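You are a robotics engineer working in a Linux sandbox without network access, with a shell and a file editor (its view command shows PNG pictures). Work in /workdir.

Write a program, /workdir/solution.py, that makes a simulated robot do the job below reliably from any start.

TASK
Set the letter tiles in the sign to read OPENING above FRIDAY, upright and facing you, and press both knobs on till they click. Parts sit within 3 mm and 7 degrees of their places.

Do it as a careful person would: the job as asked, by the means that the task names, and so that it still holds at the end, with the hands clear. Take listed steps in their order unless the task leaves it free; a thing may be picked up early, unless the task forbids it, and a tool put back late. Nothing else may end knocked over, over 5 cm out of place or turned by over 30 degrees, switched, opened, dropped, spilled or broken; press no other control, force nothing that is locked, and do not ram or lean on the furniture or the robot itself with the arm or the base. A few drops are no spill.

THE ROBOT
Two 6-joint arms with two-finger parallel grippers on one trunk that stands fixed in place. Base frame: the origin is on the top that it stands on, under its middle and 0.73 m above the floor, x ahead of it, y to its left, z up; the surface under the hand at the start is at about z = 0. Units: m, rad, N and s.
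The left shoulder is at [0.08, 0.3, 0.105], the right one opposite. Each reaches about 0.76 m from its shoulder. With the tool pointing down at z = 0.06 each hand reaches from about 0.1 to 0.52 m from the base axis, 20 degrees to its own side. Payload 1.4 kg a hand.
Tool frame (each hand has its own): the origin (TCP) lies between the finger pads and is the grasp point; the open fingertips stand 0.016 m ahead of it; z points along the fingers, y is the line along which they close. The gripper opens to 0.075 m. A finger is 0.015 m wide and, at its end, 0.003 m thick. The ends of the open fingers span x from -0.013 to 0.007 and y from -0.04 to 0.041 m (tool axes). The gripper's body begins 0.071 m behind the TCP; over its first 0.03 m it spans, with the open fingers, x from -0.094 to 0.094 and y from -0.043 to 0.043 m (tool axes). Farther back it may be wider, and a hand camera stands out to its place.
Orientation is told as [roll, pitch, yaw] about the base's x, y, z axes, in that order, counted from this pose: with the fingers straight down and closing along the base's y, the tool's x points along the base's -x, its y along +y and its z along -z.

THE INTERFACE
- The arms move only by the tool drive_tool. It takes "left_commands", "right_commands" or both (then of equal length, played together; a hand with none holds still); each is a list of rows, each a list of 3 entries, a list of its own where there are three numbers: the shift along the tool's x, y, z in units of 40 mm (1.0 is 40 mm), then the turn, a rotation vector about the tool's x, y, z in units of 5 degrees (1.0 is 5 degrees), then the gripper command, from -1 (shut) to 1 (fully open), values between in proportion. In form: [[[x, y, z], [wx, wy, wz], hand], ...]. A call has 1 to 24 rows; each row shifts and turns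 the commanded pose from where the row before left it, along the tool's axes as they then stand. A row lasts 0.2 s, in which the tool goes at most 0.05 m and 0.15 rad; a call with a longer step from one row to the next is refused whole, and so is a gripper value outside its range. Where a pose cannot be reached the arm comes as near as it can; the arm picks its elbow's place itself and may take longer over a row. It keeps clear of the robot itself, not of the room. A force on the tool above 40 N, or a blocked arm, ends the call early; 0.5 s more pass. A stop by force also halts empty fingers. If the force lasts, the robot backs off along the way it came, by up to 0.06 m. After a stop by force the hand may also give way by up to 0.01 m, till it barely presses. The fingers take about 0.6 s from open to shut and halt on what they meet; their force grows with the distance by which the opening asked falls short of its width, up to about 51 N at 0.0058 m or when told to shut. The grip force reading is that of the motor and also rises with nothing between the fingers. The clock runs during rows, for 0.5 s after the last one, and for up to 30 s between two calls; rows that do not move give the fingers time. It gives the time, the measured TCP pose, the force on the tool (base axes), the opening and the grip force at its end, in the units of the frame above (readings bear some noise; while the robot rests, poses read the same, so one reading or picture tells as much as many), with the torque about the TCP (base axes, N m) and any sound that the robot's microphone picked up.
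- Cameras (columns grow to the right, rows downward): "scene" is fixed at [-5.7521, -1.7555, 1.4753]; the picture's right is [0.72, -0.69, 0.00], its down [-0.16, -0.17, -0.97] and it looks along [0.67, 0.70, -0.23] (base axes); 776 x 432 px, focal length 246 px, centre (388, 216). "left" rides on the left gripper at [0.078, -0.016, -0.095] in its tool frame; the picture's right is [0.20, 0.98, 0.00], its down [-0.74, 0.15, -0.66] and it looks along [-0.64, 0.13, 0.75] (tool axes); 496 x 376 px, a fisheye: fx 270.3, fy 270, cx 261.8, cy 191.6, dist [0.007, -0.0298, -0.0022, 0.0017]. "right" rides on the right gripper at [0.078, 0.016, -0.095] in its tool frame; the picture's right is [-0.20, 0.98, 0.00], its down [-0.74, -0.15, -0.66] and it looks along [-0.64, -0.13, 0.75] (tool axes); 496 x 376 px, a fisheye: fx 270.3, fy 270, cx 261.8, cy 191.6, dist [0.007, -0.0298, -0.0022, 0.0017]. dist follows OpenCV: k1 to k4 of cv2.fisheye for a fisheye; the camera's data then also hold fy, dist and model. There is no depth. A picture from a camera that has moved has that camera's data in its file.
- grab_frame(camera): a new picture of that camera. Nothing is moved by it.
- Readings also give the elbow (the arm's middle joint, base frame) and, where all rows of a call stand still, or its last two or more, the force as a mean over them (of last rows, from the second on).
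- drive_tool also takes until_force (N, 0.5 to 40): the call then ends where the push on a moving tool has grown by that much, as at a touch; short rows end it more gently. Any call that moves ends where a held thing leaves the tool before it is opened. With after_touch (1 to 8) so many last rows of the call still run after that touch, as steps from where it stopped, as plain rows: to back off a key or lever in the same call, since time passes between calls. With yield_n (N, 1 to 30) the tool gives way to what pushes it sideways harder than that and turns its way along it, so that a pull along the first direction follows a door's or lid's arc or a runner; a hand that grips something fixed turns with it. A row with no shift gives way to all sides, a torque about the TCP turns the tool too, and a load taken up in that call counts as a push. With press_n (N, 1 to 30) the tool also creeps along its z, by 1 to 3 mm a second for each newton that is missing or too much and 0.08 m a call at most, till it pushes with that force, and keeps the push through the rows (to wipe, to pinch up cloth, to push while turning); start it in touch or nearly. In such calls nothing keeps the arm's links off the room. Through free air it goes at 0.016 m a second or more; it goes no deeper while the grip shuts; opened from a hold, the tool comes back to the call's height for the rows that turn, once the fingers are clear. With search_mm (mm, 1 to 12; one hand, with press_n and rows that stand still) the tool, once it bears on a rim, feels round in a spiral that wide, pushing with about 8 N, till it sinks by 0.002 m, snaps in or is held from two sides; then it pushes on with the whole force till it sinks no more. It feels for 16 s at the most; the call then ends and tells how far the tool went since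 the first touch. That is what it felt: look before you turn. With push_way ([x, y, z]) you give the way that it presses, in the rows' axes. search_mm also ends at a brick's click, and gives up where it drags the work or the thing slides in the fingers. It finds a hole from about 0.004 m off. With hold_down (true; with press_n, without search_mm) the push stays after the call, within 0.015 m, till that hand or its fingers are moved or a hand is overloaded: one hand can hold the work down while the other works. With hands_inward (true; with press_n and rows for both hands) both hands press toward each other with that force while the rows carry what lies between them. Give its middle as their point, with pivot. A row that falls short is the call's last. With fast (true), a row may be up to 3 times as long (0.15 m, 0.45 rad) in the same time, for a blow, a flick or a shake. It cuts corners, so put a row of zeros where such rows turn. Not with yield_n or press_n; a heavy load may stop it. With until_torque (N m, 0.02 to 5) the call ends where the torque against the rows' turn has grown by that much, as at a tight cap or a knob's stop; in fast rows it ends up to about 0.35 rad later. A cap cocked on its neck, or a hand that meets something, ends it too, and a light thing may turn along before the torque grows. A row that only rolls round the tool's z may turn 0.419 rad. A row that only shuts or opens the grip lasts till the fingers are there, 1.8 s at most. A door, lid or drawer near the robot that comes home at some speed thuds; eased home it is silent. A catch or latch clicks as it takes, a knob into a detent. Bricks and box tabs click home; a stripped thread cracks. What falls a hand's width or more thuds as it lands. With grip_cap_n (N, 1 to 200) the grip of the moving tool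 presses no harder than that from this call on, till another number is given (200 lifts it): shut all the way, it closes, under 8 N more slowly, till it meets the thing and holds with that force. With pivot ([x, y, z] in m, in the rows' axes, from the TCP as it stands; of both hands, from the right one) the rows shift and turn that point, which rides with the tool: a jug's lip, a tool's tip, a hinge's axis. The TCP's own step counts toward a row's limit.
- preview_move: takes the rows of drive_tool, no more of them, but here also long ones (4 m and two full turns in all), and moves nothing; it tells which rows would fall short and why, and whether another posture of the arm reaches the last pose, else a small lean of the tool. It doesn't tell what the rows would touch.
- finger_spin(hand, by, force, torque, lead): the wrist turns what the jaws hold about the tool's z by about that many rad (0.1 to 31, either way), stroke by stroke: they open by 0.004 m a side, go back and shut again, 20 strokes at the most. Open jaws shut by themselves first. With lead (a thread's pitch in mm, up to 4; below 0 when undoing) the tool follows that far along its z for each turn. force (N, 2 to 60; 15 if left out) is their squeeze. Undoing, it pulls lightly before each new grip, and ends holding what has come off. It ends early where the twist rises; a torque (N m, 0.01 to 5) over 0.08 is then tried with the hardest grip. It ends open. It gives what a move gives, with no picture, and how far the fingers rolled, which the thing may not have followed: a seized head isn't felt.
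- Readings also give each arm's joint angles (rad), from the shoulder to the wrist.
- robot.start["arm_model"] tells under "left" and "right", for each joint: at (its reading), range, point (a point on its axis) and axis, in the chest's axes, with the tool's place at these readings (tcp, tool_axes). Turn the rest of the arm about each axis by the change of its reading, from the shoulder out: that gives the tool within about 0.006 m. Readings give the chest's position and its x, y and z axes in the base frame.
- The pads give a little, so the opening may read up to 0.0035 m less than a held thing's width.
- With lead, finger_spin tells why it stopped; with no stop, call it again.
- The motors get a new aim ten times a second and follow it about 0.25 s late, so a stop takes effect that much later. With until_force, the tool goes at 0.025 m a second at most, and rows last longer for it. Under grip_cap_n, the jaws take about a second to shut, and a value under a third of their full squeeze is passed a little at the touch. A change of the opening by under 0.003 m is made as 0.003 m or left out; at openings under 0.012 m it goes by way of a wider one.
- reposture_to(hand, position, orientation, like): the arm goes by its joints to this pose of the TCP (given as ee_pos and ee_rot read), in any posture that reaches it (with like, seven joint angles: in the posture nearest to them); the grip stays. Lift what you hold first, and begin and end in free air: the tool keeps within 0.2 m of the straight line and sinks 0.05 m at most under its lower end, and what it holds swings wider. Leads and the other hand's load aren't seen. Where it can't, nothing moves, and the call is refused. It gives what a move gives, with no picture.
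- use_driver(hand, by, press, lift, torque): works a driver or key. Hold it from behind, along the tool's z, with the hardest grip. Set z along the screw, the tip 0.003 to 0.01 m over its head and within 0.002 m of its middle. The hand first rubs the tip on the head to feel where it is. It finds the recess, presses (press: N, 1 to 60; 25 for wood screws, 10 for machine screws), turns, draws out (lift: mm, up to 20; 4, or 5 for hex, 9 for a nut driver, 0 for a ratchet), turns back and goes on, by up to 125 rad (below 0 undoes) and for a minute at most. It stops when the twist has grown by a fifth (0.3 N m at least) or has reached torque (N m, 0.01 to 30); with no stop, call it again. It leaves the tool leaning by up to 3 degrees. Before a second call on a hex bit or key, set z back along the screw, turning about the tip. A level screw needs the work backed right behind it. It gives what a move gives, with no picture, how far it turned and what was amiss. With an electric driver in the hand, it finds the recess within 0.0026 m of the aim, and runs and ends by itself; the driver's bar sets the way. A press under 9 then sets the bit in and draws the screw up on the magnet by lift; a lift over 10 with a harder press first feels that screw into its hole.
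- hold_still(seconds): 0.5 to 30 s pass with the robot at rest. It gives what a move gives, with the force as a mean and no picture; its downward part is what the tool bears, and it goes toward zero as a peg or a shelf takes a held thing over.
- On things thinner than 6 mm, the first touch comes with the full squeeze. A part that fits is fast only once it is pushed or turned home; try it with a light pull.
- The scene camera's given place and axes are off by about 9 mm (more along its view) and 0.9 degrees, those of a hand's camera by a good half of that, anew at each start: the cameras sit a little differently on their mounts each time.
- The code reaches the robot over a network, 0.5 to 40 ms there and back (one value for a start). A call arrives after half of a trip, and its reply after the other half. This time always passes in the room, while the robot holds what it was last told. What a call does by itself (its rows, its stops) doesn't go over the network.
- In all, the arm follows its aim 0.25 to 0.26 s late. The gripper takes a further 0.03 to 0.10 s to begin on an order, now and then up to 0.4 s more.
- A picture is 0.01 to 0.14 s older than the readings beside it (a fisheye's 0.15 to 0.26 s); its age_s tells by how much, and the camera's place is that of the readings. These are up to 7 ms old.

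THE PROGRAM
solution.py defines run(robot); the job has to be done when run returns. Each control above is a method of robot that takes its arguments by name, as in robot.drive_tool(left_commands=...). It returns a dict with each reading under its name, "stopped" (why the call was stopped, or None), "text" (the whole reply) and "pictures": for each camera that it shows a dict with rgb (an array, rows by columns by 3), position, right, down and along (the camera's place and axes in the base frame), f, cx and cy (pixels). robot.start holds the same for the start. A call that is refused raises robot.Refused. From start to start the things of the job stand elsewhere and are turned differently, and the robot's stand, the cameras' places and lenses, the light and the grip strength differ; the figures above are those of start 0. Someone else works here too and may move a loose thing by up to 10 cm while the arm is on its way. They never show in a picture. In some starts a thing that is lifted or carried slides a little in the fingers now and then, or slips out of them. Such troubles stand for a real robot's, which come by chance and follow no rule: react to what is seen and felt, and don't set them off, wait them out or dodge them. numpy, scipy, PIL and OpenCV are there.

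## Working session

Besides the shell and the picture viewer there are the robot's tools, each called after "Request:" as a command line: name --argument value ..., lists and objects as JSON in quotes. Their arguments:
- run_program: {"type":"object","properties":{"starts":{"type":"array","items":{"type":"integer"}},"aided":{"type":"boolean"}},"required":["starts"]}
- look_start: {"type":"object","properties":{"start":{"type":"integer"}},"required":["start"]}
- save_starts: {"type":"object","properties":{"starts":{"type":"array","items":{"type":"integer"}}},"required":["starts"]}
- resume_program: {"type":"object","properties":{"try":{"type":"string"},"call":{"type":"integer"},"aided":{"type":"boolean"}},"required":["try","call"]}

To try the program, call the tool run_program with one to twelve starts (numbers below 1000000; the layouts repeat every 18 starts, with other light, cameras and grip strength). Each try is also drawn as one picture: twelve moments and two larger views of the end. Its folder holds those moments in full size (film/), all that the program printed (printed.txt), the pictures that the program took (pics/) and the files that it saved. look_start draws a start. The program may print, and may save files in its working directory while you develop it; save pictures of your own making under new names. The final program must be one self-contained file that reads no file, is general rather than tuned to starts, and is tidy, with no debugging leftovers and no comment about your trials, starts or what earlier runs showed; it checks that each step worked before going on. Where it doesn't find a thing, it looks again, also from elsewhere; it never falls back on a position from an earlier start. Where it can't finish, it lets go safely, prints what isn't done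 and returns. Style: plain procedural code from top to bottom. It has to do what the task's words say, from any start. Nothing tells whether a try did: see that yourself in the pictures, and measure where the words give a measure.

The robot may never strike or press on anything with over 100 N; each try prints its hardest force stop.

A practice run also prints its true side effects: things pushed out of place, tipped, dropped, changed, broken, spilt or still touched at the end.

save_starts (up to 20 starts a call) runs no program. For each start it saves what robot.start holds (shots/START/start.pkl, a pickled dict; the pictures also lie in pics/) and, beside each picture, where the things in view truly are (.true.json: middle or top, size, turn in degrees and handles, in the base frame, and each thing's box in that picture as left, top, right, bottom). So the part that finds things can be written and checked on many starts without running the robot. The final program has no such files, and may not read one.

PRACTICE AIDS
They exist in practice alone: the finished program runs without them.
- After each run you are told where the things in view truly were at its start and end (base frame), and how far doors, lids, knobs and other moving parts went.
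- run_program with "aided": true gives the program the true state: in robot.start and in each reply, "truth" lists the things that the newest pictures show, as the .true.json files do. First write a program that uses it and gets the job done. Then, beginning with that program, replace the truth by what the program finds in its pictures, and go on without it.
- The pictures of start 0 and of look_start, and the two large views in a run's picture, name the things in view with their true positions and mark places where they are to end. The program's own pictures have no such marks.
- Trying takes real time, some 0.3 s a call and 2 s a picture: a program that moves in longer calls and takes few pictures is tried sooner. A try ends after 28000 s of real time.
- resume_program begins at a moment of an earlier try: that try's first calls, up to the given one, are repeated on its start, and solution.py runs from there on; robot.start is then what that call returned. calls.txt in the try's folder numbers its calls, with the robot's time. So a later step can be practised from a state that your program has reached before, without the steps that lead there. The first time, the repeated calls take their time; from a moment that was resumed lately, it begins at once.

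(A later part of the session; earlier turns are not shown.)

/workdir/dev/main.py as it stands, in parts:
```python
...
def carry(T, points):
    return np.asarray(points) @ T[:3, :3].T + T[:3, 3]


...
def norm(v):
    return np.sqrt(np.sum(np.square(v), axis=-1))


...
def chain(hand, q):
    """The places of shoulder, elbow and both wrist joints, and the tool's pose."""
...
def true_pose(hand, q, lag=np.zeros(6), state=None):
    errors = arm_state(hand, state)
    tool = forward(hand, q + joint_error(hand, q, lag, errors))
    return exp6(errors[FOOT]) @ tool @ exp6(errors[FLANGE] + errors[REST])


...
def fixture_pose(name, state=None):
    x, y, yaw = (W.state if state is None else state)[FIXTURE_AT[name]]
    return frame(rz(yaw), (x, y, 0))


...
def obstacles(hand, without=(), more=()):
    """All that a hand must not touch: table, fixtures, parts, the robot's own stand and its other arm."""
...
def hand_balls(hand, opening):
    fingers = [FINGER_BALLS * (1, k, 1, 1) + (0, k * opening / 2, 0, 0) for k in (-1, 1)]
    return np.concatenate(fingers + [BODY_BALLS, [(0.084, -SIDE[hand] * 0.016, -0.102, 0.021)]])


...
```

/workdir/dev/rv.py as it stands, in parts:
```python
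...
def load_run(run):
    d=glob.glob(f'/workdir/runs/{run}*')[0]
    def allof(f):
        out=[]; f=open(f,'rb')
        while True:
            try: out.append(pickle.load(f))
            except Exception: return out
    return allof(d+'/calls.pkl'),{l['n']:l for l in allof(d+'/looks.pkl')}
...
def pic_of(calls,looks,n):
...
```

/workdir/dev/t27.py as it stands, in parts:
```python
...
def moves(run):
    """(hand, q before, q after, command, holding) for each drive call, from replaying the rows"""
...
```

```bash
cd /workdir; cat dev/harness.py dev/rv.py dev/t25.py dev/t27.py dev/t28.py dev/t20.py dev/t22.py dev/t23.py dev/t24.py; ls runs | tail -30; ls runs/016_start54 runs/016_start54/film | head -40
```

```text
"""Runs dev/main.py with logging."""
import sys,pickle,time,traceback,copy,importlib
sys.path.insert(0,'/workdir/dev')
import numpy as np, cv2
import main
np.set_printoptions(suppress=True,precision=1,linewidth=200,floatmode='fixed')
def fmt(a):
    if isinstance(a,(float,np.floating)): return f'{a:.2f}'
    if isinstance(a,(list,np.ndarray)): return '['+' '.join(f'{v:.1f}' if abs(np.asarray(a)).max()>1.0 else f'{v:.2f}' for v in np.ravel(a))+']'
    return str(a)
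class Wrap:
    def __init__(s,robot):
        s.r=robot; s.start=robot.start; s.Refused=robot.Refused; s.n=0; s.f=open('calls.pkl','wb'); s.truth=None
        pickle.dump(('start',{},{k:v for k,v in robot.start.items() if k!='pictures'}),s.f)
    def __getattr__(s,name):
        def call(**k):
            s.n+=1; t0=time.time()
            try: r=getattr(s.r,name)(**k)
            except s.Refused as e:
                pickle.dump((name,k,('refused',str(e))),s.f); main.note('REFUSED',name,str(e)[:300]); raise
            q={a:b for a,b in r.items() if a!='pictures'}; q['real']=time.time()-t0
            if name=='grab_frame':
                q['png']=cv2.imencode('.png',np.asarray(r['pictures'][k['camera']]['rgb']))[1]; s.truth=r.get('truth')
            elif r.get('stopped') or any('out of reach' in a or 'sound' in a or 'heard' in a for a in r): main.note('REPLY',r.get('stopped'),[(a,r[a]) for a in r if 'out of reach' in a or 'sound' in a or 'heard' in a].__repr__())
            pickle.dump((name,k,q),s.f); s.f.flush()
            return r
        return call
def install(robot,job=None):
    log=open('log.txt','w'); looks=open('looks.pkl','wb')
    def note(*a):
        log.write(f'{robot.n:4d} '+' '.join(map(fmt,a))+'\n'); log.flush()
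    main.note=note; main.print=note
    look0=main.look
    def look(hand):
        pic=look0(hand); W=main.W
        pickle.dump(dict(n=robot.n,hand=hand,q=pic.q,lag=pic.lag,opening=pic.opening,state=W.state,cov=W.cov.astype(np.float32),mount=W.mount,found=set(W.found),camera=pic.camera,truth=robot.truth,body={h:W.palette[h].body for h in W.palette},
            fits={k:(v.M,v.good,v.strain,v.count,v.agrees,v.info) for k,v in pic.fits.items() if v},
            parts=[(p.name,p.shape is main.TILE,p.where,getattr(p,'seat',None) and p.seat.name,p.pose.copy()) for p in W.parts]),looks); looks.flush()
        return pic
    main.look=look
    t=time.time()
    try: (job or main.run)(robot)
    except Exception:
        tb=traceback.format_exc(); note(tb); print(tb[-700:])
    print('calls',robot.n,'real',round(time.time()-t),'cpu',round(time.process_time()))
def run(robot,job=None): install(Wrap(robot),job)
"""Review a live run."""
from off import *
import glob
def load_run(run):
    d=glob.glob(f'/workdir/runs/{run}*')[0]
    def allof(f):
        out=[]; f=open(f,'rb')
        while True:
            try: out.append(pickle.load(f))
            except Exception: return out
    return allof(d+'/calls.pkl'),{l['n']:l for l in allof(d+'/looks.pkl')}
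def image_of(calls,n): return cv2.imdecode(calls[n][2]['png'],1)[::-1,::-1].copy()
_pal={}
def pic_of(calls,looks,n):
    l=looks[n]; make_seats()
    if id(calls) not in _pal:
        first=min(looks)
        _pal[id(calls)]={h:make_palette([image_of(calls,k) for k in range(first) if calls[k][0]=='grab_frame' and calls[k][1]['camera']==h]) for h in SIDE}
    W.palette=_pal[id(calls)]
    W.state,W.cov,W.mount,W.found=l['state'].copy(),l['cov'].astype(float),l['mount'],set(l['found'])
    W.posture={h:l['q'] for h in SIDE}
    seats={s.name:s for s in W.seats+W.posts}
    W.parts=[Record(name=a,shape=TILE if t else KNOB,where=w,seat=seats.get(s),pose=p.copy()) for a,t,w,s,p in l['parts']]
    pic=Record(hand=l['hand'],image=image_of(calls,n),q=l['q'],lag=l['lag'],opening=l['opening'],gripper=hand_shape(l['opening']),camera=l['camera'],n=n)
    develop(pic); return pic
def label(im,t):
    cv2.putText(im,str(t),(5,18),0,0.6,(0,255,255),2); return im
def overlay(pic,scale=1):
    th=scenery(pic); return label(draw(pic,th[1:],scale,th[:1]),pic.n)
if __name__=='__main__':
    calls,looks=load_run(sys.argv[1]); ims=[]
    mode=sys.argv[3] if len(sys.argv)>3 else 'o'
    for n in eval(sys.argv[2]):
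        if n not in looks: ims.append(label(image_of(calls,n)[...,::-1].copy(),n)); continue
        pic=pic_of(calls,looks,n)
        if 'r' in mode: ims.append(label((255*(pic.image[...,::-1]/255.)**0.8).astype(np.uint8),n))
        if 'o' in mode: ims.append(overlay(pic))
        if 'c' in mode: ims.append(classes(pic))
    cols=3 if len(ims)!=4 else 2
    while len(ims)%cols: ims.append(ims[0]*0)
    cv2.imwrite('/tmp/v.png',np.vstack([np.hstack(ims[i:i+cols]) for i in range(0,len(ims),cols)]))
from rv import *
ims=[]
for run,n in eval(sys.argv[1]):
    calls,looks=load_run(run); pic=pic_of(calls,looks,n)
    ims.append(label((255*(pic.image[...,::-1]/255.)**0.8).astype(np.uint8),n)); ims.append(classes(pic) if len(sys.argv)<3 else overlay(pic))
cv2.imwrite('/tmp/v.png',np.vstack([np.hstack(ims[i:i+4]) for i in range(0,len(ims),4)]))
from rv import *
import glob
def moves(run):
    """(hand, q before, q after, command, holding) for each drive call, from replaying the rows"""
    calls,looks=load_run(run); out=[]
    q={h:np.delete(calls[0][2][h+'_joint angles'],2) for h in SIDE}; T={h:forward(h,q[h]) for h in SIDE}; ok={h:True for h in SIDE}
    for n,(name,k,r) in enumerate(calls):
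        if n in looks: l=looks[n]; T[l['hand']]=forward(l['hand'],l['q']+l['lag']); 
        if name not in('drive_tool','reposture_to') or not isinstance(r,dict): continue
        q1={h:np.delete(r[h+'_joint angles'],2) for h in SIDE}
        if name=='reposture_to': T[k['hand']]=forward(k['hand'],q[k['hand']]); ok[k['hand']]=True
        else:
            for h in SIDE:
                rows=k.get(h+'_commands')
                if not rows: continue
                C=[inverse(h,T[h])]
                for row in rows: T[h]=T[h]@exp6(np.r_[np.array(row[1])*5*DEG,np.array(row[0])*.04]); C.append(inverse(h,T[h]))
                if r['stopped'] or any('out of' in a for a in r) or 'press_n' in k or any(c is None for c in C): ok[h]=False
                if ok[h] and norm(C[-1]-C[-2])<1e-6: out.append((h,n,q[h],q1[h],np.array(C),np.r_[r[h+'_wrist_torque'],r.get(h+'_mean force',r[h+'_wrist_force'])],r[h+'_opening']))
        q=q1
    return out
def levers(h,q):
    joints,tool=chain(h,q); arms=carry(tool,(-0.04,0,-0.09))-np.array(joints); o=rz(-SIDE[h]*q[0])
    return np.r_[0,arms[:3]@o[:,0],arms[3]@o[:,1]*SIDE[h],0]
if __name__=='__main__':
  for run in sorted(glob.glob('/workdir/runs/01[456]*')):
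    run=run.split('/')[-1]; M=moves(run)
    for h in SIDE:
        s=''
        for j in range(1,5):
            A=[];b=[]
            for hh,n,q0,q1,C,F,o in M:
                if hh!=h or norm(F[3:])>4: continue
                d=C[-1,j]-C[max(0,len(C)-5),j]
                if abs(d)>1*DEG and abs(q1[j]-q0[j])>2*DEG and d*(q1[j]-q0[j])>0: A.append([np.sign(d),levers(h,q1)[j]*10]); b.append((C[-1,j]-q1[j])/DEG)
            if len(A)>8:
                A=np.array(A); x=np.linalg.lstsq(A,b,rcond=None)[0]; s+=f' | J{j+1} n{len(A):3d} f {x[0]:.2f} g {x[1]:5.2f} sd {np.std(A@x-b):.2f}'
        if s: print(run[-2:],h[0],s)
from t27 import *
def jac(h,q):
    T=forward(h,q); J=[]
    for e in np.eye(6):
        U=forward(h,q+1e-5*e); J.append(np.r_[rotvec(U[:3,:3]@T[:3,:3].T),U[:3,3]-T[:3,3]]/1e-5)
    return np.array(J)
for run in sorted(glob.glob('/workdir/runs/01[46]*')):
    run=run.split('/')[-1]; M=moves(run)
    for h in SIDE:
        m=[v for v in M if v[0]==h]
        if len(m)<40: continue
        tau=np.array([jac(h,v[3])@v[5] for v in m]); lag=np.array([v[4][-1]-v[3] for v in m])/DEG; lev=np.array([levers(h,v[3]) for v in m])*10; s=''
        for j in range(6):
            A=np.c_[tau[:,j],lev[:,j]]; x=np.linalg.lstsq(A,lag[:,j],rcond=None)[0]
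            s+=f' |J{j+1} {x[0]:5.2f} {x[1]:5.2f} {np.std(A@x-lag[:,j]):.2f}'
        print(run[-2:],h[0],len(m),s)
from rv import *
np.set_printoptions(precision=1,floatmode='fixed',sign=' ')
def truth_sign(looks):
    for l in looks.values():
        for t in l['truth'] or []:
            if t['name'] in('sign','sign base','letter sign'): return t
SY={0:-.2,8:-.2,9:-.2,12:-.2,13:-.2,10:-.15,6:.2,15:.2,1:0,14:0,16:0,17:0}
def sign_true(run):
    L=int(run.split('start')[1])%18
    return np.array([0.21 if L==12 else 0.31,SY.get(L,-0.1),0])
if __name__=='__main__':
  for run in sys.argv[1:]:
    calls,looks=load_run(run); rows=[]; key=None
    print(run,{t['name']:(t['centre'],t['size'],t.get('foot_top_z')) for l in looks.values() for t in l['truth'] or [] if 'letter' not in t['name'] and 'knob' not in t['name'] and 'holder' not in t['name']})
    def flush():
        if rows:
            r=np.array(rows); print(key,len(r),'at',r[-1,3:6],'err',np.median(r[:,:3],0),'sd',r[:,:3].std(0),'yaw',np.median(r[:,6]).round(1))
    for n in sorted(looks):
        l=looks[n]; hp=[p for p in l['parts'] if p[2]==l['hand']]
        if not hp:
            flush(); rows=[]; continue
        W.state=l['state']; P=inv(fixture_pose('sign'))@true_pose(l['hand'],l['q'],l['lag'])@hp[0][4]; c=carry(P,(0,0,0.033))
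        ts=[t for t in l['truth'] or [] if t['name']==f'letter {hp[0][0][-1].lower()} tile']
        if not ts or abs(c[0])>0.045 or abs(c[1])>0.17 or c[2]>0.125: continue
        t=min(ts,key=lambda t:norm(np.array(t['centre'])-sign_true(run)-c))
        if not rows: key=(n,hp[0][0],l['hand'],'way',int(np.sign(hp[0][4][1,0])))
        rows.append(np.r_[(c-(np.array(t['centre'])-sign_true(run)))/MM,c/MM,np.degrees(np.arctan2(P[1,0],P[0,0]))-t['yaw']-90])
    flush()
from rv import *
def survey_pics(run):
    calls,looks=load_run(run); first=min(looks); pic_of(calls,looks,first); P=[]; K={}
    cmd=None
    for n,c in enumerate(calls[:first]):
        if c[0]=='drive_tool': last=c[2]
        if c[0]=='grab_frame':
            h=c[1]['camera']; q=np.delete(last[h+'_joint angles'],2)
            p=Record(hand=h,image=image_of(calls,n),q=q,lag=np.zeros(6),opening=last[h+'_opening'],gripper=hand_shape(last[h+'_opening']),n=n); develop(p); P.append(p)
            for t in c[2].get('truth') or []:
                if t['name']=='sign knob': K[tuple(np.round(t['centre'],2))]=t
    for p in P:
        age_rest(p)
        for name in ('sign','left','right'): sight_fixture(p,name,with_tiles(name))
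        p.camera=camera_pose(p)
    return P,list(K.values())
if __name__=='__main__':
  ims=[]
  for s in (36,37,38,39,41,42,44,45,46,48,51,52):
    P,K=survey_pics(f'014_start{s}')
    for t in K:
        L=[]
        for p in P:
            at=carry(inv(p.camera),t['centre']); px=project(at)
            if in_view(px,30) and cast(unit(at)[None],scenery(p))[0][0]>norm(at)-0.02: L.append((norm(at),p.n,px,p))
        L.sort(key=lambda v:v[0]); print(s,t['centre'],t['yaw'],t['tilt'],len(L),[round(l[0],2) for l in L])
        for _,n,px,pic in L[:1]:
            a=cv2.getRectSubPix(pic.image[...,::-1].copy(),(80,80),tuple(px)); k=cv2.getRectSubPix(classes(pic),(80,80),tuple(px))
            ims.append(label(cv2.resize(np.hstack([a,k]),None,fx=2,fy=2,interpolation=cv2.INTER_CUBIC),f'{s} {n}'))
  cv2.imwrite('/tmp/v.png',np.vstack([np.hstack(ims[i:i+4]) for i in range(0,len(ims)//4*4,4)]))
from t22 import *
main.note=lambda *a: LOG.append(a)
for s in eval(sys.argv[1]):
    P,K=survey_pics(f'014_start{s}'); LOG=[]; t=time.time()
    k=Record(name='knob',shape=KNOB,where='lost',pose=np.eye(4)); W.parts.append(k)
    print(s,[(t['centre'],t['yaw']) for t in K])
    for p in P:
        for pt in strays(p,k):
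            tr=sorted([fit_loose(p,k,pose,(2,2,25),(7,7,4),8) for pose in resting_poses(KNOB,pt)],key=lambda v:-v.merit); b=tr[0]
            alt=[v.merit for v in tr if v.pose[:3,2]@b.pose[:3,2]<0.8]
            d=min(norm(b.pose[:2,3]-np.array(t['centre'][:2])) for t in K)
            print('  ',p.n,'TRUE ' if d<0.03 else 'false',(b.pose[:3,3]*1000).round(),f'yaw {np.degrees(np.arctan2(b.pose[1,2],b.pose[0,2])):.0f} el {np.degrees(np.arcsin(b.pose[2,2])):.0f} d {norm(b.M[:3,3]):.2f} merit {b.merit:.2f} alt {alt[0]:.2f} good {b.good:.2f} n {b.count}')
    print(time.time()-t)
from t22 import *
main.note=lambda *a: None
for s in eval(sys.argv[1]):
    P,K=survey_pics(f'014_start{s}'); t0=time.time(); W.costs={}; W.q={h:np.r_[-15*DEG,RAISED,0] for h in SIDE}
    W.table=gaussian_filter(np.float32(vote_volume(P)[TABLE,0]>0.1),2)
    off=fixture_pose('sign')[:3,3]-__import__('t20').sign_true(f'014_start{s}')
    ks=[Record(name='knob',shape=KNOB,where='loose',pose=frame(rz((t['yaw']-90)*DEG)@ry(84*DEG),np.array(t['centre'])+off)@shift(0,0,0.006)) for t in K]
    W.parts+=ks
    if len(sys.argv)>2:
        for p,seat in zip(W.parts,W.seats[:13]): p.seat=seat
    print(s,len(free_spots(ks[0])))
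    for k in ks:
        m=best_mounting(k,k.pose,W.posts); print('  ',k.pose[:3,3],round(m[0],2),m[1:3],m[3] and m[3].name,end=' | ')
        b=best_shift(k,W.posts); print(round(b[0],2),b[1:3],b[3] is not None and b[3][:3,3],round(time.time()-t0))
    print('  ',{k[:3]:round(v,2) for k,v in W.costs.items() if k[2][2]==0})
008_start35
008_start4
009_start25
009_start40
010_start14
011_start12
012_start0
012_start1
012_start2
013_start12
014_start36
014_start37
014_start38
014_start39
014_start41
014_start42
014_start44
014_start45
014_start46
014_start48
014_start51
014_start52
015_start54
015_start63
015_start67
015_start70
016_start54
016_start55
016_start63
016_start67
runs/016_start54:
calls.pkl
calls.txt
film
film.png
log.txt
looks.pkl
pics
printed.txt
solution.py

runs/016_start54/film:
00_0s.png
01_11s.png
02_24s.png
03_54s.png
04_66s.png
05_78s.png
06_97s.png
07_109s.png
08_131s.png
09_151s.png
10_172s.png
11_184s.png
```

View /workdir/runs/014_start36/film.png

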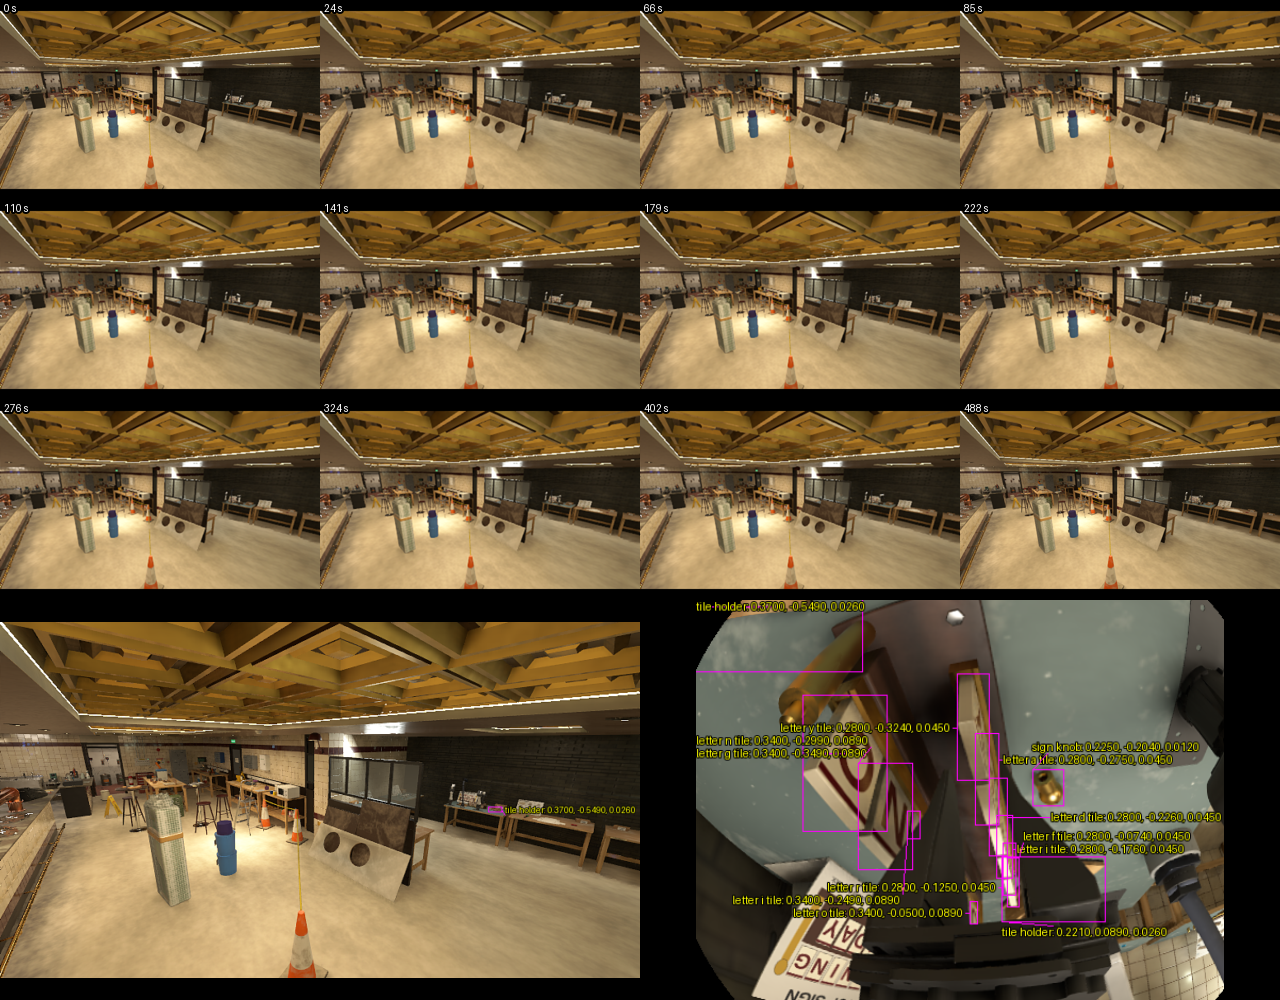

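```bash
cd /workdir; for s in 36 37 38 39 41 42 44 45 46 48 51 52; do echo "== $s: $(tail -1 runs/014_start$s/printed.txt)"; grep -c " left tile" runs/014_start$s/log.txt; grep TROUBLE runs/014_start$s/log.txt | cut -c1-120; done; head -60 runs/014_start36/log.txt | cut -c1-200
```

```text
== 36: calls 357 real 1134 cpu 43
19
 139 TROUBLE tile I is not gripped
 169 TROUBLE tile I is not down in slot sign 1.5
== 37: calls 484 real 1516 cpu 53
73
  67 TROUBLE tile I is not down in slot sign 2.3
 391 TROUBLE tile G does not go into slot sign 1.7
 438 TROUBLE tile G does not go into slot sign 1.7
 481 TROUBLE tile G does not go into slot sign 1.7
== 38: calls 622 real 1774 cpu 62
82
 302 TROUBLE tile I does not go into slot sign 1.5
 342 TROUBLE the left fixture is not seen where it was
 533 TROUBLE tile O is not down in slot sign 1.1
 576 TROUBLE tile O is not down in slot sign 1.1
 619 TROUBLE tile O is not down in slot sign 1.1
== 39: calls 480 real 1457 cpu 52
73
 222 TROUBLE tile D does not pass its neighbours
 324 TROUBLE tile G is not down in slot sign 2.2
 345 TROUBLE tile G is not down in slot sign 2.2
== 41: calls 826 real 2311 cpu 77
130
 117 TROUBLE tile P does not go into slot sign 2.6
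 378 TROUBLE tile A is not down in slot sign 2.5
 534 TROUBLE tile G does not go into slot sign 2.2
 580 TROUBLE tile G does not go into slot sign 2.2
 743 TROUBLE tile O does not go into slot sign 1.1
 786 TROUBLE tile O does not go into slot sign 1.1
== 42: calls 340 real 1077 cpu 40
69
 220 TROUBLE tile E is not down in slot sign 2.6
 332 TROUBLE the left arm does not reach slot sign 2.4
 335 TROUBLE the left arm does not reach slot sign 2.4
 338 TROUBLE the left arm does not reach slot sign 2.4
== 44: calls 379 real 1207 cpu 45
10
 296 TROUBLE tile E does not pass its neighbours
 336 TROUBLE tile E does not go into slot sign 1.3
 376 TROUBLE tile E is not down in slot sign 1.3
== 45: calls 420 real 1309 cpu 48
38
 324 TROUBLE tile G is not down in slot sign 2.2
== 46: calls 667 real 1960 cpu 65
71
 576 TROUBLE tile G does not go into slot sign 1.7
 620 TROUBLE tile G does not go into slot sign 1.7
 664 TROUBLE tile G does not go into slot sign 1.7
== 48: calls 444 real 1305 cpu 46
6
 139 TROUBLE tile P does not go into slot sign 1.2
 339 TROUBLE tile N is not down in slot sign 1.6
 387 TROUBLE tile N is not down in slot sign 1.6
 441 TROUBLE tile N does not go into slot sign 1.6
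== 51: calls 496 real 1493 cpu 51
88
 436 TROUBLE tile F is not down in slot sign 2.6
== 52: calls 269 real 836 cpu 36
40
 167 TROUBLE tile N does not go into slot sign 1.4
 218 TROUBLE tile N does not go into slot sign 1.4
 266 TROUBLE tile N does not go into slot sign 1.4
  42 letters DNAIRGOYP-IEFN [0.84 0.90 0.86 0.98 0.78 0.86 0.89 0.93 0.86 0.85 0.99 0.71 0.79 0.90]
  42 tile O: left 2.3 to sign 1.1 with the right hand (1, 10) 1.00
  45 pick right tile O [2.6 -0.1 3.3] 0.90 0.43 [-0.10 0.54 0.03]
  47 pick right tile O [0.3 -2.3 1.9] 0.87 0.32
  48    nudge [0.00 -0.30 0.00 0.00 -0.78 0.00] [0.00 -0.34 0.40 -0.29 -0.69 -0.11] [-0.4 -1.1 0.0 -0.3 -0.8 -0.5]
  48 pick right tile O [1.1 -0.5 2.1] 0.87 0.32
  53 seat right tile O sign 1.1 [-1.7 -7.0 68.9] [-4.4 0.6 -0.2] 0.67 0.93 0.20 0.34 [-3.9 -0.2 -0.1] [0.3 -3.9 -5.1]
  55 seat right tile O sign 1.1 [0.1 -2.2 16.4] [-0.35 0.35 0.13] 0.85 0.94 0.36 0.37 [0.20 0.00 0.06] [0.07 0.90 -0.45]
  56    nudge [0.00 -0.36 0.00 -0.24 -0.41 0.00] [0.00 -0.11 0.23 -0.40 -0.11 -0.06] [-0.3 -1.3 -0.0 -0.7 -1.0 -0.7]
  56   aimed [0.6 -1.2 16.2] [-0.07 0.20 0.21] [0.9 1.7 0.4]
  57    nudge [0.00 -0.41 0.00 0.00 -0.31 0.00] [0.00 -0.40 0.00 -0.34 -0.23 0.00] [-0.3 -1.2 -0.0 -0.4 -0.9 -0.7]
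  57   aimed [1.5 1.0 18.7] [0.63 -0.20 0.24] [1.4 2.7 0.3]
  58    nudge [0.00 0.00 -0.00 0.29 0.00 0.45] [0.00 0.00 0.00 0.34 -0.06 0.80] [-0.3 -1.2 -0.0 0.9 -0.8 0.6]
  58   aimed [-0.1 0.3 18.6] [0.51 0.16 -0.35] [0.9 2.0 0.6]
  59    nudge [0.0 1.3 0.0 0.0 0.0 -0.7] [-0.1 1.6 0.3 0.1 -0.2 -1.0] [-0.22 0.96 -0.33 0.84 -0.61 -0.65]
  59   aimed [-1.2 -1.5 9.0] [-0.5 1.4 0.4] [-1.2 -1.2 -1.5]
  60    nudge [0.0 2.2 -0.7 0.0 0.0 0.0] [-0.1 1.6 -0.3 0.1 -0.1 -0.1] [-0.1 1.6 -1.4 0.7 -0.5 -0.5]
  60   aimed [-1.0 -1.9 1.0] [-1.4 2.5 0.3] [-3.7 -1.9 0.1]
  61 seat right tile O sign 1.1 [-0.9 -1.7 1.0] [-1.3 2.7 0.5] 0.86 0.94 0.29 0.29 [0.11 -0.01 0.03] [0.06 0.39 -0.17]
  64 left tile O [-0.63 0.18 0.37] [0.18 0.54 0.32] 0.99
  64 tile P: right 1.2 to sign 1.2 with the right hand (1, 10) 1.07
  66 pick right tile P [-0.1 -5.0 -5.1] 0.87 0.35 [-0.01 -0.26 0.38]
  68 pick right tile P [-0.7 1.3 5.3] 0.87 0.22
  69    nudge [0.00 -0.73 0.00 -0.36 0.41 0.25] [0.00 -0.11 0.00 -0.52 0.34 0.11] [0.4 -1.8 0.7 -0.7 0.8 0.8]
  69 pick right tile P [0.3 -0.7 4.3] 0.87 0.22
  70    nudge [0.00 -0.61 0.00 -0.00 0.12 0.87] [0.06 -0.11 0.11 0.00 0.29 0.69] [0.4 -1.8 0.6 -0.7 0.6 0.9]
  70 pick right tile P [0.5 0.3 3.8] 0.87 0.22
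  71    nudge [0.00 -0.56 0.00 0.00 0.00 -0.25] [0.00 -0.11 -0.11 0.00 0.11 -0.57] [0.4 -1.9 0.7 -0.7 0.5 -0.7]
  76 seat right tile P sign 1.2 [-1.9 -4.1 75.0] [-0.6 1.3 -0.1] 0.81 0.87 0.28 0.30 [-0.41 0.03 0.01] [0.1 0.7 -1.0]
  79 seat right tile P sign 1.2 [-0.0 -3.3 21.6] [0.25 -0.27 0.23] 0.71 0.91 0.31 0.34 [-0.86 0.08 -0.01] [0.2 0.7 -1.8]
  80    nudge [0.39 0.57 0.00 -0.52 0.00 0.62] [0.4 1.0 0.3 -0.5 -0.1 1.0] [0.49 0.83 0.27 -0.83 0.48 0.59]
  80   aimed [-1.9 -0.8 16.1] [-0.09 0.38 -0.20] [-0.50 -0.80 0.10]
  81    nudge [0.00 -0.46 -0.00 -0.24 0.00 -0.74] [0.1 -1.1 -0.3 -0.3 0.2 -1.0] [0.4 -1.1 0.6 -0.7 0.3 -0.6]
  81   aimed [1.9 1.2 22.3] [0.7 -1.1 0.7] [2.7 1.0 0.8]
  82    nudge [0.00 0.41 0.34 0.00 0.00 0.57] [-0.1 0.6 1.0 -0.2 -0.1 0.8] [0.5 1.0 0.3 -0.5 0.4 0.7]
  82   aimed [-2.0 -1.5 15.7] [0.06 0.04 0.04] [0.0 -1.3 1.5]
  83    nudge [0.00 0.94 -0.00 -0.56 0.00 -0.24] [0.1 1.1 0.1 -0.3 0.1 -0.4] [0.4 0.8 0.3 -1.1 0.3 -0.8]
  83   aimed [-1.7 -1.3 9.2] [-0.66 0.67 0.29] [0.40 -0.70 -0.70]
  84    nudge [0.0 -0.0 2.3 -2.7 0.0 0.0] [0.0 0.0 1.7 -1.6 0.0 -0.1] [0.4 0.8 1.4 -1.9 0.3 -0.7]
  84   aimed [-2.4 -1.9 1.5] [-0.76 0.79 0.35] [1.0 -1.2 6.3]
  85 seat right tile P sign 1.2 [-1.0 -1.5 2.1] [-0.84 0.62 0.39] 0.71 0.94 0.27 0.28 [-0.90 0.12 -0.01] [0.2 0.3 -1.5]
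  88 left tile P [-0.47 0.24 0.08] [-0.79 0.63 0.32] 1.00
  88 tile N: right 2.3 to sign 1.6 with the right hand (-1, 10) 1.01
  91 pick right tile N [-2.0 4.1 -1.4] 0.81 0.41 [-0.01 0.57 -0.77]
  93 pick right tile N [-0.5 -1.6 3.5] 0.68 0.30
  94    nudge [0.00 -0.52 -0.00 -0.00 -0.54 0.60] [0.17 -0.92 0.34 -0.34 -0.80 0.69] [0.5 -1.2 0.4 -0.5 -0.9 0.8]
  94 pick right tile N [0.98 0.45 -0.20] 0.68 0.30
  99 seat right tile N sign 1.6 [2.6 -0.2 78.2] [-0.47 -0.49 -0.52] 0.76 0.76 0.29 0.27 [2.6 -0.3 -0.0] [0.2 1.6 1.7]
 101 seat right tile N sign 1.6 [-1.0 0.2 21.7] [-0.18 -0.06 0.05] 0.78 0.70 0.30 0.28 [6.0 -0.2 -0.1] [0.1 3.3 -0.1]
 102    nudge [0.00 0.72 0.00 -0.25 0.00 0.00] [-0.1 1.4 0.4 -0.7 0.0 -0.2] [-0.39 0.51 0.38 -0.26 -0.67 -0.46]
 102   aimed [0.5 -0.5 14.7] [-0.16 0.80 0.16] [-1.00 0.90 -0.50]
 103    nudge [0.00 0.92 0.00 0.00 -0.12 0.00] [0.0 1.1 0.2 0.0 -0.2 -0.1] [-0.39 0.74 0.20 -0.26 -0.81 -0.40]
 103   aimed [-1.0 0.2 9.5] [0.0 2.0 0.2] [-0.10 1.00 0.30]
 104    nudge [0.0 -2.1 4.3 -4.3 0.0 0.0] [0.0 -2.4 4.0 -3.8 0.0 0.0] [-0.4 -1.2 1.2 -1.2 -0.8 -0.4]
 104   aimed [-1.7 0.3 1.0] [-0.01 0.17 0.21] [2.0 1.0 1.4]
 105 seat right tile N sign 1.6 [-0.1 1.1 0.4] [0.30 -0.08 0.39] 0.65 0.79 0.29 0.26 [6.2 -0.3 -0.1] [0.1 4.8 1.4]
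 108 left tile N [-0.12 0.22 0.72] [-0.55 0.15 0.17] 0.88
 108 tile F: right 2.2 to sign 2.1 with the right hand (1, 10) 1.01
 111 pick right tile F [0.2 -1.9 -1.3] 0.88 0.38 [-0.04 -0.22 0.06]
 113 pick right tile F [-0.4 2.3 -0.5] 0.92 0.33
```

```bash
cd /workdir/dev; cat > t29.py <<'E'
from t27 import *
import pickle
D={}
for run in sorted(glob.glob('/workdir/runs/01[456]*')):
    run=run.split('/')[-1]; M=moves(run); calls,looks=load_run(run)
    # height of tool and whether a look says something is held
    D[run]=[(h,n,q0,q1,C,F,o) for h,n,q0,q1,C,F,o in M]
    ks=set()
    for l in looks.values():
        for t in l['truth'] or []:
            if 'holder' in t['name']: ks.add(tuple(np.round(np.array(t['centre'][:2])/0.01).astype(int)))
    print(run,len(M),sorted(ks))
pickle.dump(D,open('/tmp/moves.pkl','wb'))
E
python3 t29.py; grep -n "" ../runs/016_start54/log.txt | cut -c1-220 | sed -n 1,200p | grep -v nudge | tail -70
```

```text
014_start36 220 [(np.int64(22), np.int64(9)), (np.int64(37), np.int64(-55))]
014_start37 311 [(np.int64(40), np.int64(34)), (np.int64(44), np.int64(-30))]
014_start38 404 [(np.int64(26), np.int64(-49)), (np.int64(26), np.int64(25))]
014_start39 311 [(np.int64(24), np.int64(26)), (np.int64(25), np.int64(26)), (np.int64(31), np.int64(-48))]
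014_start41 561 [(np.int64(22), np.int64(24)), (np.int64(31), np.int64(-46)), (np.int64(31), np.int64(-45))]
014_start42 206 [(np.int64(25), np.int64(58)), (np.int64(40), np.int64(-17))]
014_start44 235 [(np.int64(22), np.int64(9)), (np.int64(29), np.int64(-54))]
014_start45 182 [(np.int64(32), np.int64(-56)), (np.int64(32), np.int64(-55)), (np.int64(35), np.int64(14))]
014_start46 426 [(np.int64(24), np.int64(23)), (np.int64(24), np.int64(24)), (np.int64(26), np.int64(-55))]
014_start48 309 [(np.int64(18), np.int64(-53)), (np.int64(32), np.int64(13))]
014_start51 314 [(np.int64(26), np.int64(58)), (np.int64(27), np.int64(58)), (np.int64(28), np.int64(-16))]
014_start52 182 [(np.int64(38), np.int64(34)), (np.int64(43), np.int64(-24))]
015_start54 51 [(np.int64(22), np.int64(9)), (np.int64(37), np.int64(-55))]
015_start63 39 [(np.int64(32), np.int64(-55)), (np.int64(35), np.int64(14))]
015_start67 63 [(np.int64(28), np.int64(16)), (np.int64(45), np.int64(-54))]
015_start70 62 [(np.int64(38), np.int64(34)), (np.int64(43), np.int64(-24))]
016_start54 65 [(np.int64(22), np.int64(9)), (np.int64(37), np.int64(-55))]
016_start55 57 [(np.int64(40), np.int64(34)), (np.int64(44), np.int64(-30))]
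016_start63 89 [(np.int64(32), np.int64(-55)), (np.int64(35), np.int64(14))]
016_start67 89 [(np.int64(28), np.int64(16)), (np.int64(45), np.int64(-54))]
1:  36 loose knob 1 72 0.84 0.35 0.89 72 0.92 [207.1 -205.6 11.4] [-0.33 0.94 0.10]
2:  36 loose knob 2 72 0.84 0.37 1.00 48 0.31 [443.6 135.3 13.0] [-0.98 0.18 0.11]
3:  36 MOUNT knob 1 right (0, -36, 0, 14) the right post A
4:  38 loose knob 1 9 0.87 0.33 0.96 97 1.08 [206.5 -204.8 10.7] [-0.33 0.94 0.10]
5:  40 loose knob 1 9 0.88 0.34 0.95 98 1.32 [206.8 -205.0 9.8] [-0.32 0.94 0.11]
6:  41 pick knob [1.7 -2.1 1.0] [18.9 -0.5 -30.8]
8:  42 pick knob [2.1 -3.4 1.2] [15.4 -0.9 -27.6]
10:  43 pick knob [2.5 -3.8 1.1] [14.0 -2.9 -26.6]
12:  44 gripped 39.00
13:  45 TROUBLE knob 1 is not gripped
14:  45 TRUTH trouble [([0.464, 0.139, 0.012], -102.0, 84), ([0.225, -0.204, 0.012], -161.0, 84)]
15:  46 MOUNT knob 1 right (0, -36, -10, 14) the left post A
16:  48 loose knob 1 9 0.88 0.35 0.97 88 1.11 [208.0 -203.3 10.2] [-0.32 0.94 0.10]
17:  50 loose knob 1 9 0.87 0.32 0.93 92 1.19 [207.0 -205.0 9.9] [-0.32 0.94 0.11]
18:  51 pick knob [1.7 -2.5 1.1] [9.5 -6.2 -22.1]
20:  52 pick knob [1.8 -3.1 1.9] [8.5 -6.4 -19.3]
22:  53 pick knob [2.0 -3.2 2.0] [7.8 -6.7 -18.6]
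24:  54 gripped 39.00
25:  55 TROUBLE knob 1 is not gripped
26:  55 TRUTH trouble [([0.464, 0.139, 0.012], -102.0, 84), ([0.225, -0.204, 0.012], -161.0, 84)]
27:  56 SHIFT knob 1 0.49 right (0, 36, 0, 14) [350.0 229.0 12.5]
28:  58 loose knob 1 9 0.86 0.31 1.00 100 2.85 [207.6 -204.5 11.6] [-0.33 0.94 0.08]
29:  60 loose knob 1 9 0.82 0.27 0.96 114 3.21 [206.1 -205.5 11.2] [-0.33 0.94 0.08]
30:  61 pick knob [-0.45 -0.10 0.61] [-0.3 2.6 -0.8]
32:  62 pick knob [-0.44 -0.31 0.66] [0.4 3.1 -0.4]
34:  63 pick knob [-0.29 -0.41 0.44] [0.1 2.2 -0.9]
36:  65 gripped 24.50
37:  67 held [0.97 0.77 -0.31] [-1.8 0.1 7.7] 0.80 96 0.32 0.33 [0.01 0.51 -0.02] [-0.04 0.01 -0.37]
38:  67 TRUTH picked [([0.464, 0.139, 0.012], -102.0, 84), ([0.222, -0.205, 0.072], -161.0, 84)]
39:  71 laid 4.45 [1.7 0.3 4.9]
40:  74 loose knob 1 9 0.62 0.12 0.44 94 0.22 [364.9 264.9 23.2] [0.00 -0.00 1.00]
41:  74 TRUTH laid [([0.464, 0.139, 0.012], -102.0, 84), ([0.367, 0.225, 0.012], -180.0, 84)]
42:  74 SHIFT knob 1 0.75 right (1, 36, -20, 14) [475.0 -250.0 24.0]
43:  76 loose knob 1 9 0.49 0.17 0.57 51 2.05 [351.0 225.2 10.1] [-0.99 -0.08 0.10]
44:  76 TROUBLE knob 1 is not where it was
45:  76 TRUTH trouble [([0.464, 0.139, 0.012], -102.0, 84), ([0.367, 0.225, 0.012], -180.0, 84)]
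46:  77 loose knob 1 0
47:  79 loose knob 1 9 0.82 0.33 1.00 68 2.74 [347.0 224.9 10.8] [-0.02 1.00 0.08]
48:  79 SHIFT knob 1 0.37 right (0, 36, 0, 14) [172.2 -527.8 12.5]
49:  81 loose knob 1 9 0.82 0.25 1.00 104 5.15 [346.7 223.3 7.5] [0.00 1.00 0.09]
50:  83 loose knob 1 9 0.66 0.17 0.65 91 0.25 [291.3 204.3 13.6] [0.62 -0.78 0.10]
51:  83 TROUBLE knob 1 lies otherwise than thought
52:  83 TRUTH trouble [([0.464, 0.139, 0.012], -102.0, 84), ([0.298, 0.233, 0.012], -135.0, 84)]
53:  84 SHIFT knob 2 0.33 right (3, 36, 0, 14) [177.8 -452.8 12.5]
54:  86 loose knob 2 9 0.50 0.08 0.27 75 0.20 [485.7 211.3 13.2] [0.69 -0.72 0.10]
55:  86 TROUBLE knob 2 is not where it was
56:  86 TRUTH trouble [([0.464, 0.139, 0.012], -102.0, 84), ([0.298, 0.233, 0.012], -135.0, 84)]
57:  87 loose knob 2 0
58:  89 loose knob 2 9 0.87 0.33 0.92 83 2.19 [450.4 143.4 11.2] [-0.96 0.27 0.09]
59:  89 SHIFT knob 2 0.40 right (3, 36, 0, 14) [177.8 -597.2 12.5]
60:  91 loose knob 2 9 0.87 0.18 0.92 97 2.28 [448.2 143.6 9.1] [-0.96 0.27 0.11]
61:  93 loose knob 2 9 0.53 0.09 0.34 149 0.89 [429.6 94.1 11.1] [-0.59 -0.80 0.11]
62:  93 TROUBLE knob 2 lies otherwise than thought
63:  93 TRUTH trouble [([0.464, 0.139, 0.012], -102.0, 84), ([0.298, 0.233, 0.012], -135.0, 84)]
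64:  94 SHIFT knob 2 0.81 right (3.2, -18, 0, 14) [177.8 -452.8 12.5]
65:  96 loose knob 2 9 0.80 0.23 0.74 82 1.48 [444.5 136.4 13.5] [-0.98 0.19 0.10]
66:  96 TROUBLE knob 2 lies otherwise than thought
67:  96 TRUTH trouble [([0.464, 0.139, 0.012], -102.0, 84), ([0.298, 0.233, 0.012], -135.0, 84)]
68:  97 SHIFT knob 2 0.33 right (3, 36, 0, 14) [177.8 -597.2 12.5]
69:  99 loose knob 2 9 0.84 0.20 0.85 97 2.26 [444.7 139.2 9.5] [-0.94 0.33 0.10]
70: 101 loose knob 2 9 0.55 0.09 0.37 140 0.51 [426.6 92.5 12.4] [-0.56 -0.82 0.11]
71: 101 TROUBLE knob 2 lies otherwise than thought
72: 101 TRUTH trouble [([0.464, 0.139, 0.012], -102.0, 84), ([0.298, 0.233, 0.012], -135.0, 84)]
73: 102 SHIFT knob 2 0.54 right (2, 18, 10, 14) [475.0 -254.0 12.5]
74: 104 loose knob 2 9 0.87 0.28 1.00 91 0.99 [445.4 139.9 11.1] [-0.98 0.17 0.11]
75: 104 TROUBLE knob 2 lies otherwise than thought
76: 104 TRUTH trouble [([0.464, 0.139, 0.012], -102.0, 84), ([0.298, 0.233, 0.012], -135.0, 84)]
```

```bash
cd /workdir/dev; cat > t30.py <<'E'
from rv import *
np.set_printoptions(precision=1,suppress=True,linewidth=200)
calls,looks=load_run('016_start54'); pic=pic_of(calls,looks,40)
for n in (39,41,42,43,51,52,53):
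    r=calls[n][2]; q=np.delete(r['right_joint angles'],2); W.q={h:np.delete(r[h+'_joint angles'],2) for h in SIDE}
    J,T=chain('right',q); Tt=true_pose('right',q)
    print(n,q/DEG,r['right_wrist_force'],r['right_wrist_torque'],Tt[:3,3]/MM,[ (p/MM).round() for p in J[1:]])
    room=obstacles('right',[p for p in W.parts if p.shape is KNOB]); b=hand_balls('right',0.039); P=carry(Tt,b[:,:3])
    off=np.abs((P[None]-room.middles[:,None])@room.axes)-room.halves[:,None]; d=norm(off.clip(0,None))+off.max(-1).clip(None,0)-b[:,3]
    for i in np.argsort(d.min(1))[:3]: print('     ',room.middles[i]/MM,room.halves[i]/MM,b[d[i].argmin()]/MM,d[i].min()/MM)
print(fixture_pose('sign')[:3,3],fixture_pose('left')[:3,3],W.state[72:81])
E
python3 t30.py; python3 t25.py "[('016_start54',38),('016_start54',40)]" o
```

```text
39 [ 68.4  10.3 124.8  67.  114.6 -35.6] [0.1, -2.3, 4.8] [-0.14, 0.1, 0.0] [ 207.  -200.5   57.8] [array([  85., -237.,  365.]), array([164., -37., 234.]), array([154., -63., 165.])]
      [ 263.8 -205.4   19.8] [  9.5 152.2   7.8] [ -5.4 -21.   14.5   1.4] 28.80383781142813
      [ 293.5 -205.4    6. ] [ 49.6 205.    6. ] [ -5.4 -21.   14.5   1.4] 33.49736187980652
      [  0.   0. -50.] [2000. 2000.   50.] [-5.4 21.  14.5  1.4] 40.78040302946525
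41 [ 68.   10.4 125.9  64.9 114.1 -35.2] [-1.2, -2.9, 11.1] [-0.37, 0.13, 0.06] [ 206.3 -201.1   50.6] [array([  85., -237.,  365.]), array([165., -40., 229.]), array([155., -65., 160.])]
      [ 263.8 -205.4   19.8] [  9.5 152.2   7.8] [ -0.6 -21.   14.5   1.4] 26.308239645404225
      [ 293.5 -205.4    6. ] [ 49.6 205.    6. ] [ -5.4 -21.   14.5   1.4] 27.67701392330319
      [  0.   0. -50.] [2000. 2000.   50.] [-5.4 21.  14.5  1.4] 33.36126183721106
42 [ 67.9   9.9 126.8  63.1 113.8 -35.8] [-2.8, -3.7, 10.1] [-0.27, 0.05, -0.01] [ 206.6 -200.    46. ] [array([  85., -239.,  365.]), array([164., -43., 228.]), array([155., -66., 158.])]
      [ 293.5 -205.4    6. ] [ 49.6 205.    6. ] [ -5.4 -21.   14.5   1.4] 23.850777318756588
      [ 263.8 -205.4   19.8] [  9.5 152.2   7.8] [  4.3 -21.   14.5   1.4] 24.083895336631603
      [  0.   0. -50.] [2000. 2000.   50.] [-5.4 21.  14.5  1.4] 28.60158516821622
43 [ 67.7   9.8 127.   62.2 113.9 -36.3] [-2.5, -4.4, 10.1] [-0.21, 0.08, -0.02] [ 208.2 -198.9   44.3] [array([  85., -240.,  365.]), array([165., -44., 228.]), array([156., -67., 157.])]
      [ 293.5 -205.4    6. ] [ 49.6 205.    6. ] [ -5.4 -21.   14.5   1.4] 21.589845162840856
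      [ 263.8 -205.4   19.8] [  9.5 152.2   7.8] [  4.3 -21.   14.5   1.4] 21.96867613030056
      [  0.   0. -50.] [2000. 2000.   50.] [-5.4 21.  14.5  1.4] 26.767067176561206
51 [ 72.5   8.6 129.9  59.  119.8 -27.2] [-0.2, -3.7, 8.0] [-0.2, 0.07, -0.02] [ 205.5 -195.6   44.3] [array([  78., -243.,  366.]), array([140., -46., 222.]), array([134., -67., 152.])]
      [  0.   0. -50.] [2000. 2000.   50.] [-5.4 21.  14.5  1.4] 23.50124926559165
      [ 263.8 -205.4   19.8] [  9.5 152.2   7.8] [ -5.4 -21.   14.5   1.4] 24.563141549199436
      [ 293.5 -205.4    6. ] [ 49.6 205.    6. ] [ -5.4 -21.   14.5   1.4] 25.24496727785191
52 [ 71.8   8.3 130.5  57.8 119.8 -27.2] [-3.2, -4.6, 8.3] [-0.17, 0.09, -0.02] [ 206.9 -196.8   41.6] [array([  78., -245.,  366.]), array([143., -49., 221.]), array([136., -69., 150.])]
      [  0.   0. -50.] [2000. 2000.   50.] [-5.4 21.  14.5  1.4] 20.551691973300176
      [ 293.5 -205.4    6. ] [ 49.6 205.    6. ] [ -5.4 -21.   14.5   1.4] 22.232801193645958
      [ 263.8 -205.4   19.8] [  9.5 152.2   7.8] [ -0.6 -21.   14.5   1.4] 22.41779696998267
53 [ 71.8   8.3 130.7  57.4 119.9 -27.2] [-1.2, -4.1, 7.6] [-0.19, 0.07, -0.01] [ 207.3 -196.6   40.7] [array([  78., -245.,  366.]), array([143., -49., 221.]), array([136., -69., 150.])]
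      [  0.   0. -50.] [2000. 2000.   50.] [-5.4 21.  14.5  1.4] 19.608375490597314
      [ 293.5 -205.4    6. ] [ 49.6 205.    6. ] [ -5.4 -21.   14.5   1.4] 21.3633001983419
      [ 263.8 -205.4   19.8] [  9.5 152.2   7.8] [ -0.6 -21.   14.5   1.4] 21.83613522747498
[ 0.3 -0.2  0. ] [0.2 0.1 0. ] [ 0.3 -0.2  0.   0.2  0.1 -0.4  0.4 -0.6 -0.5]
```

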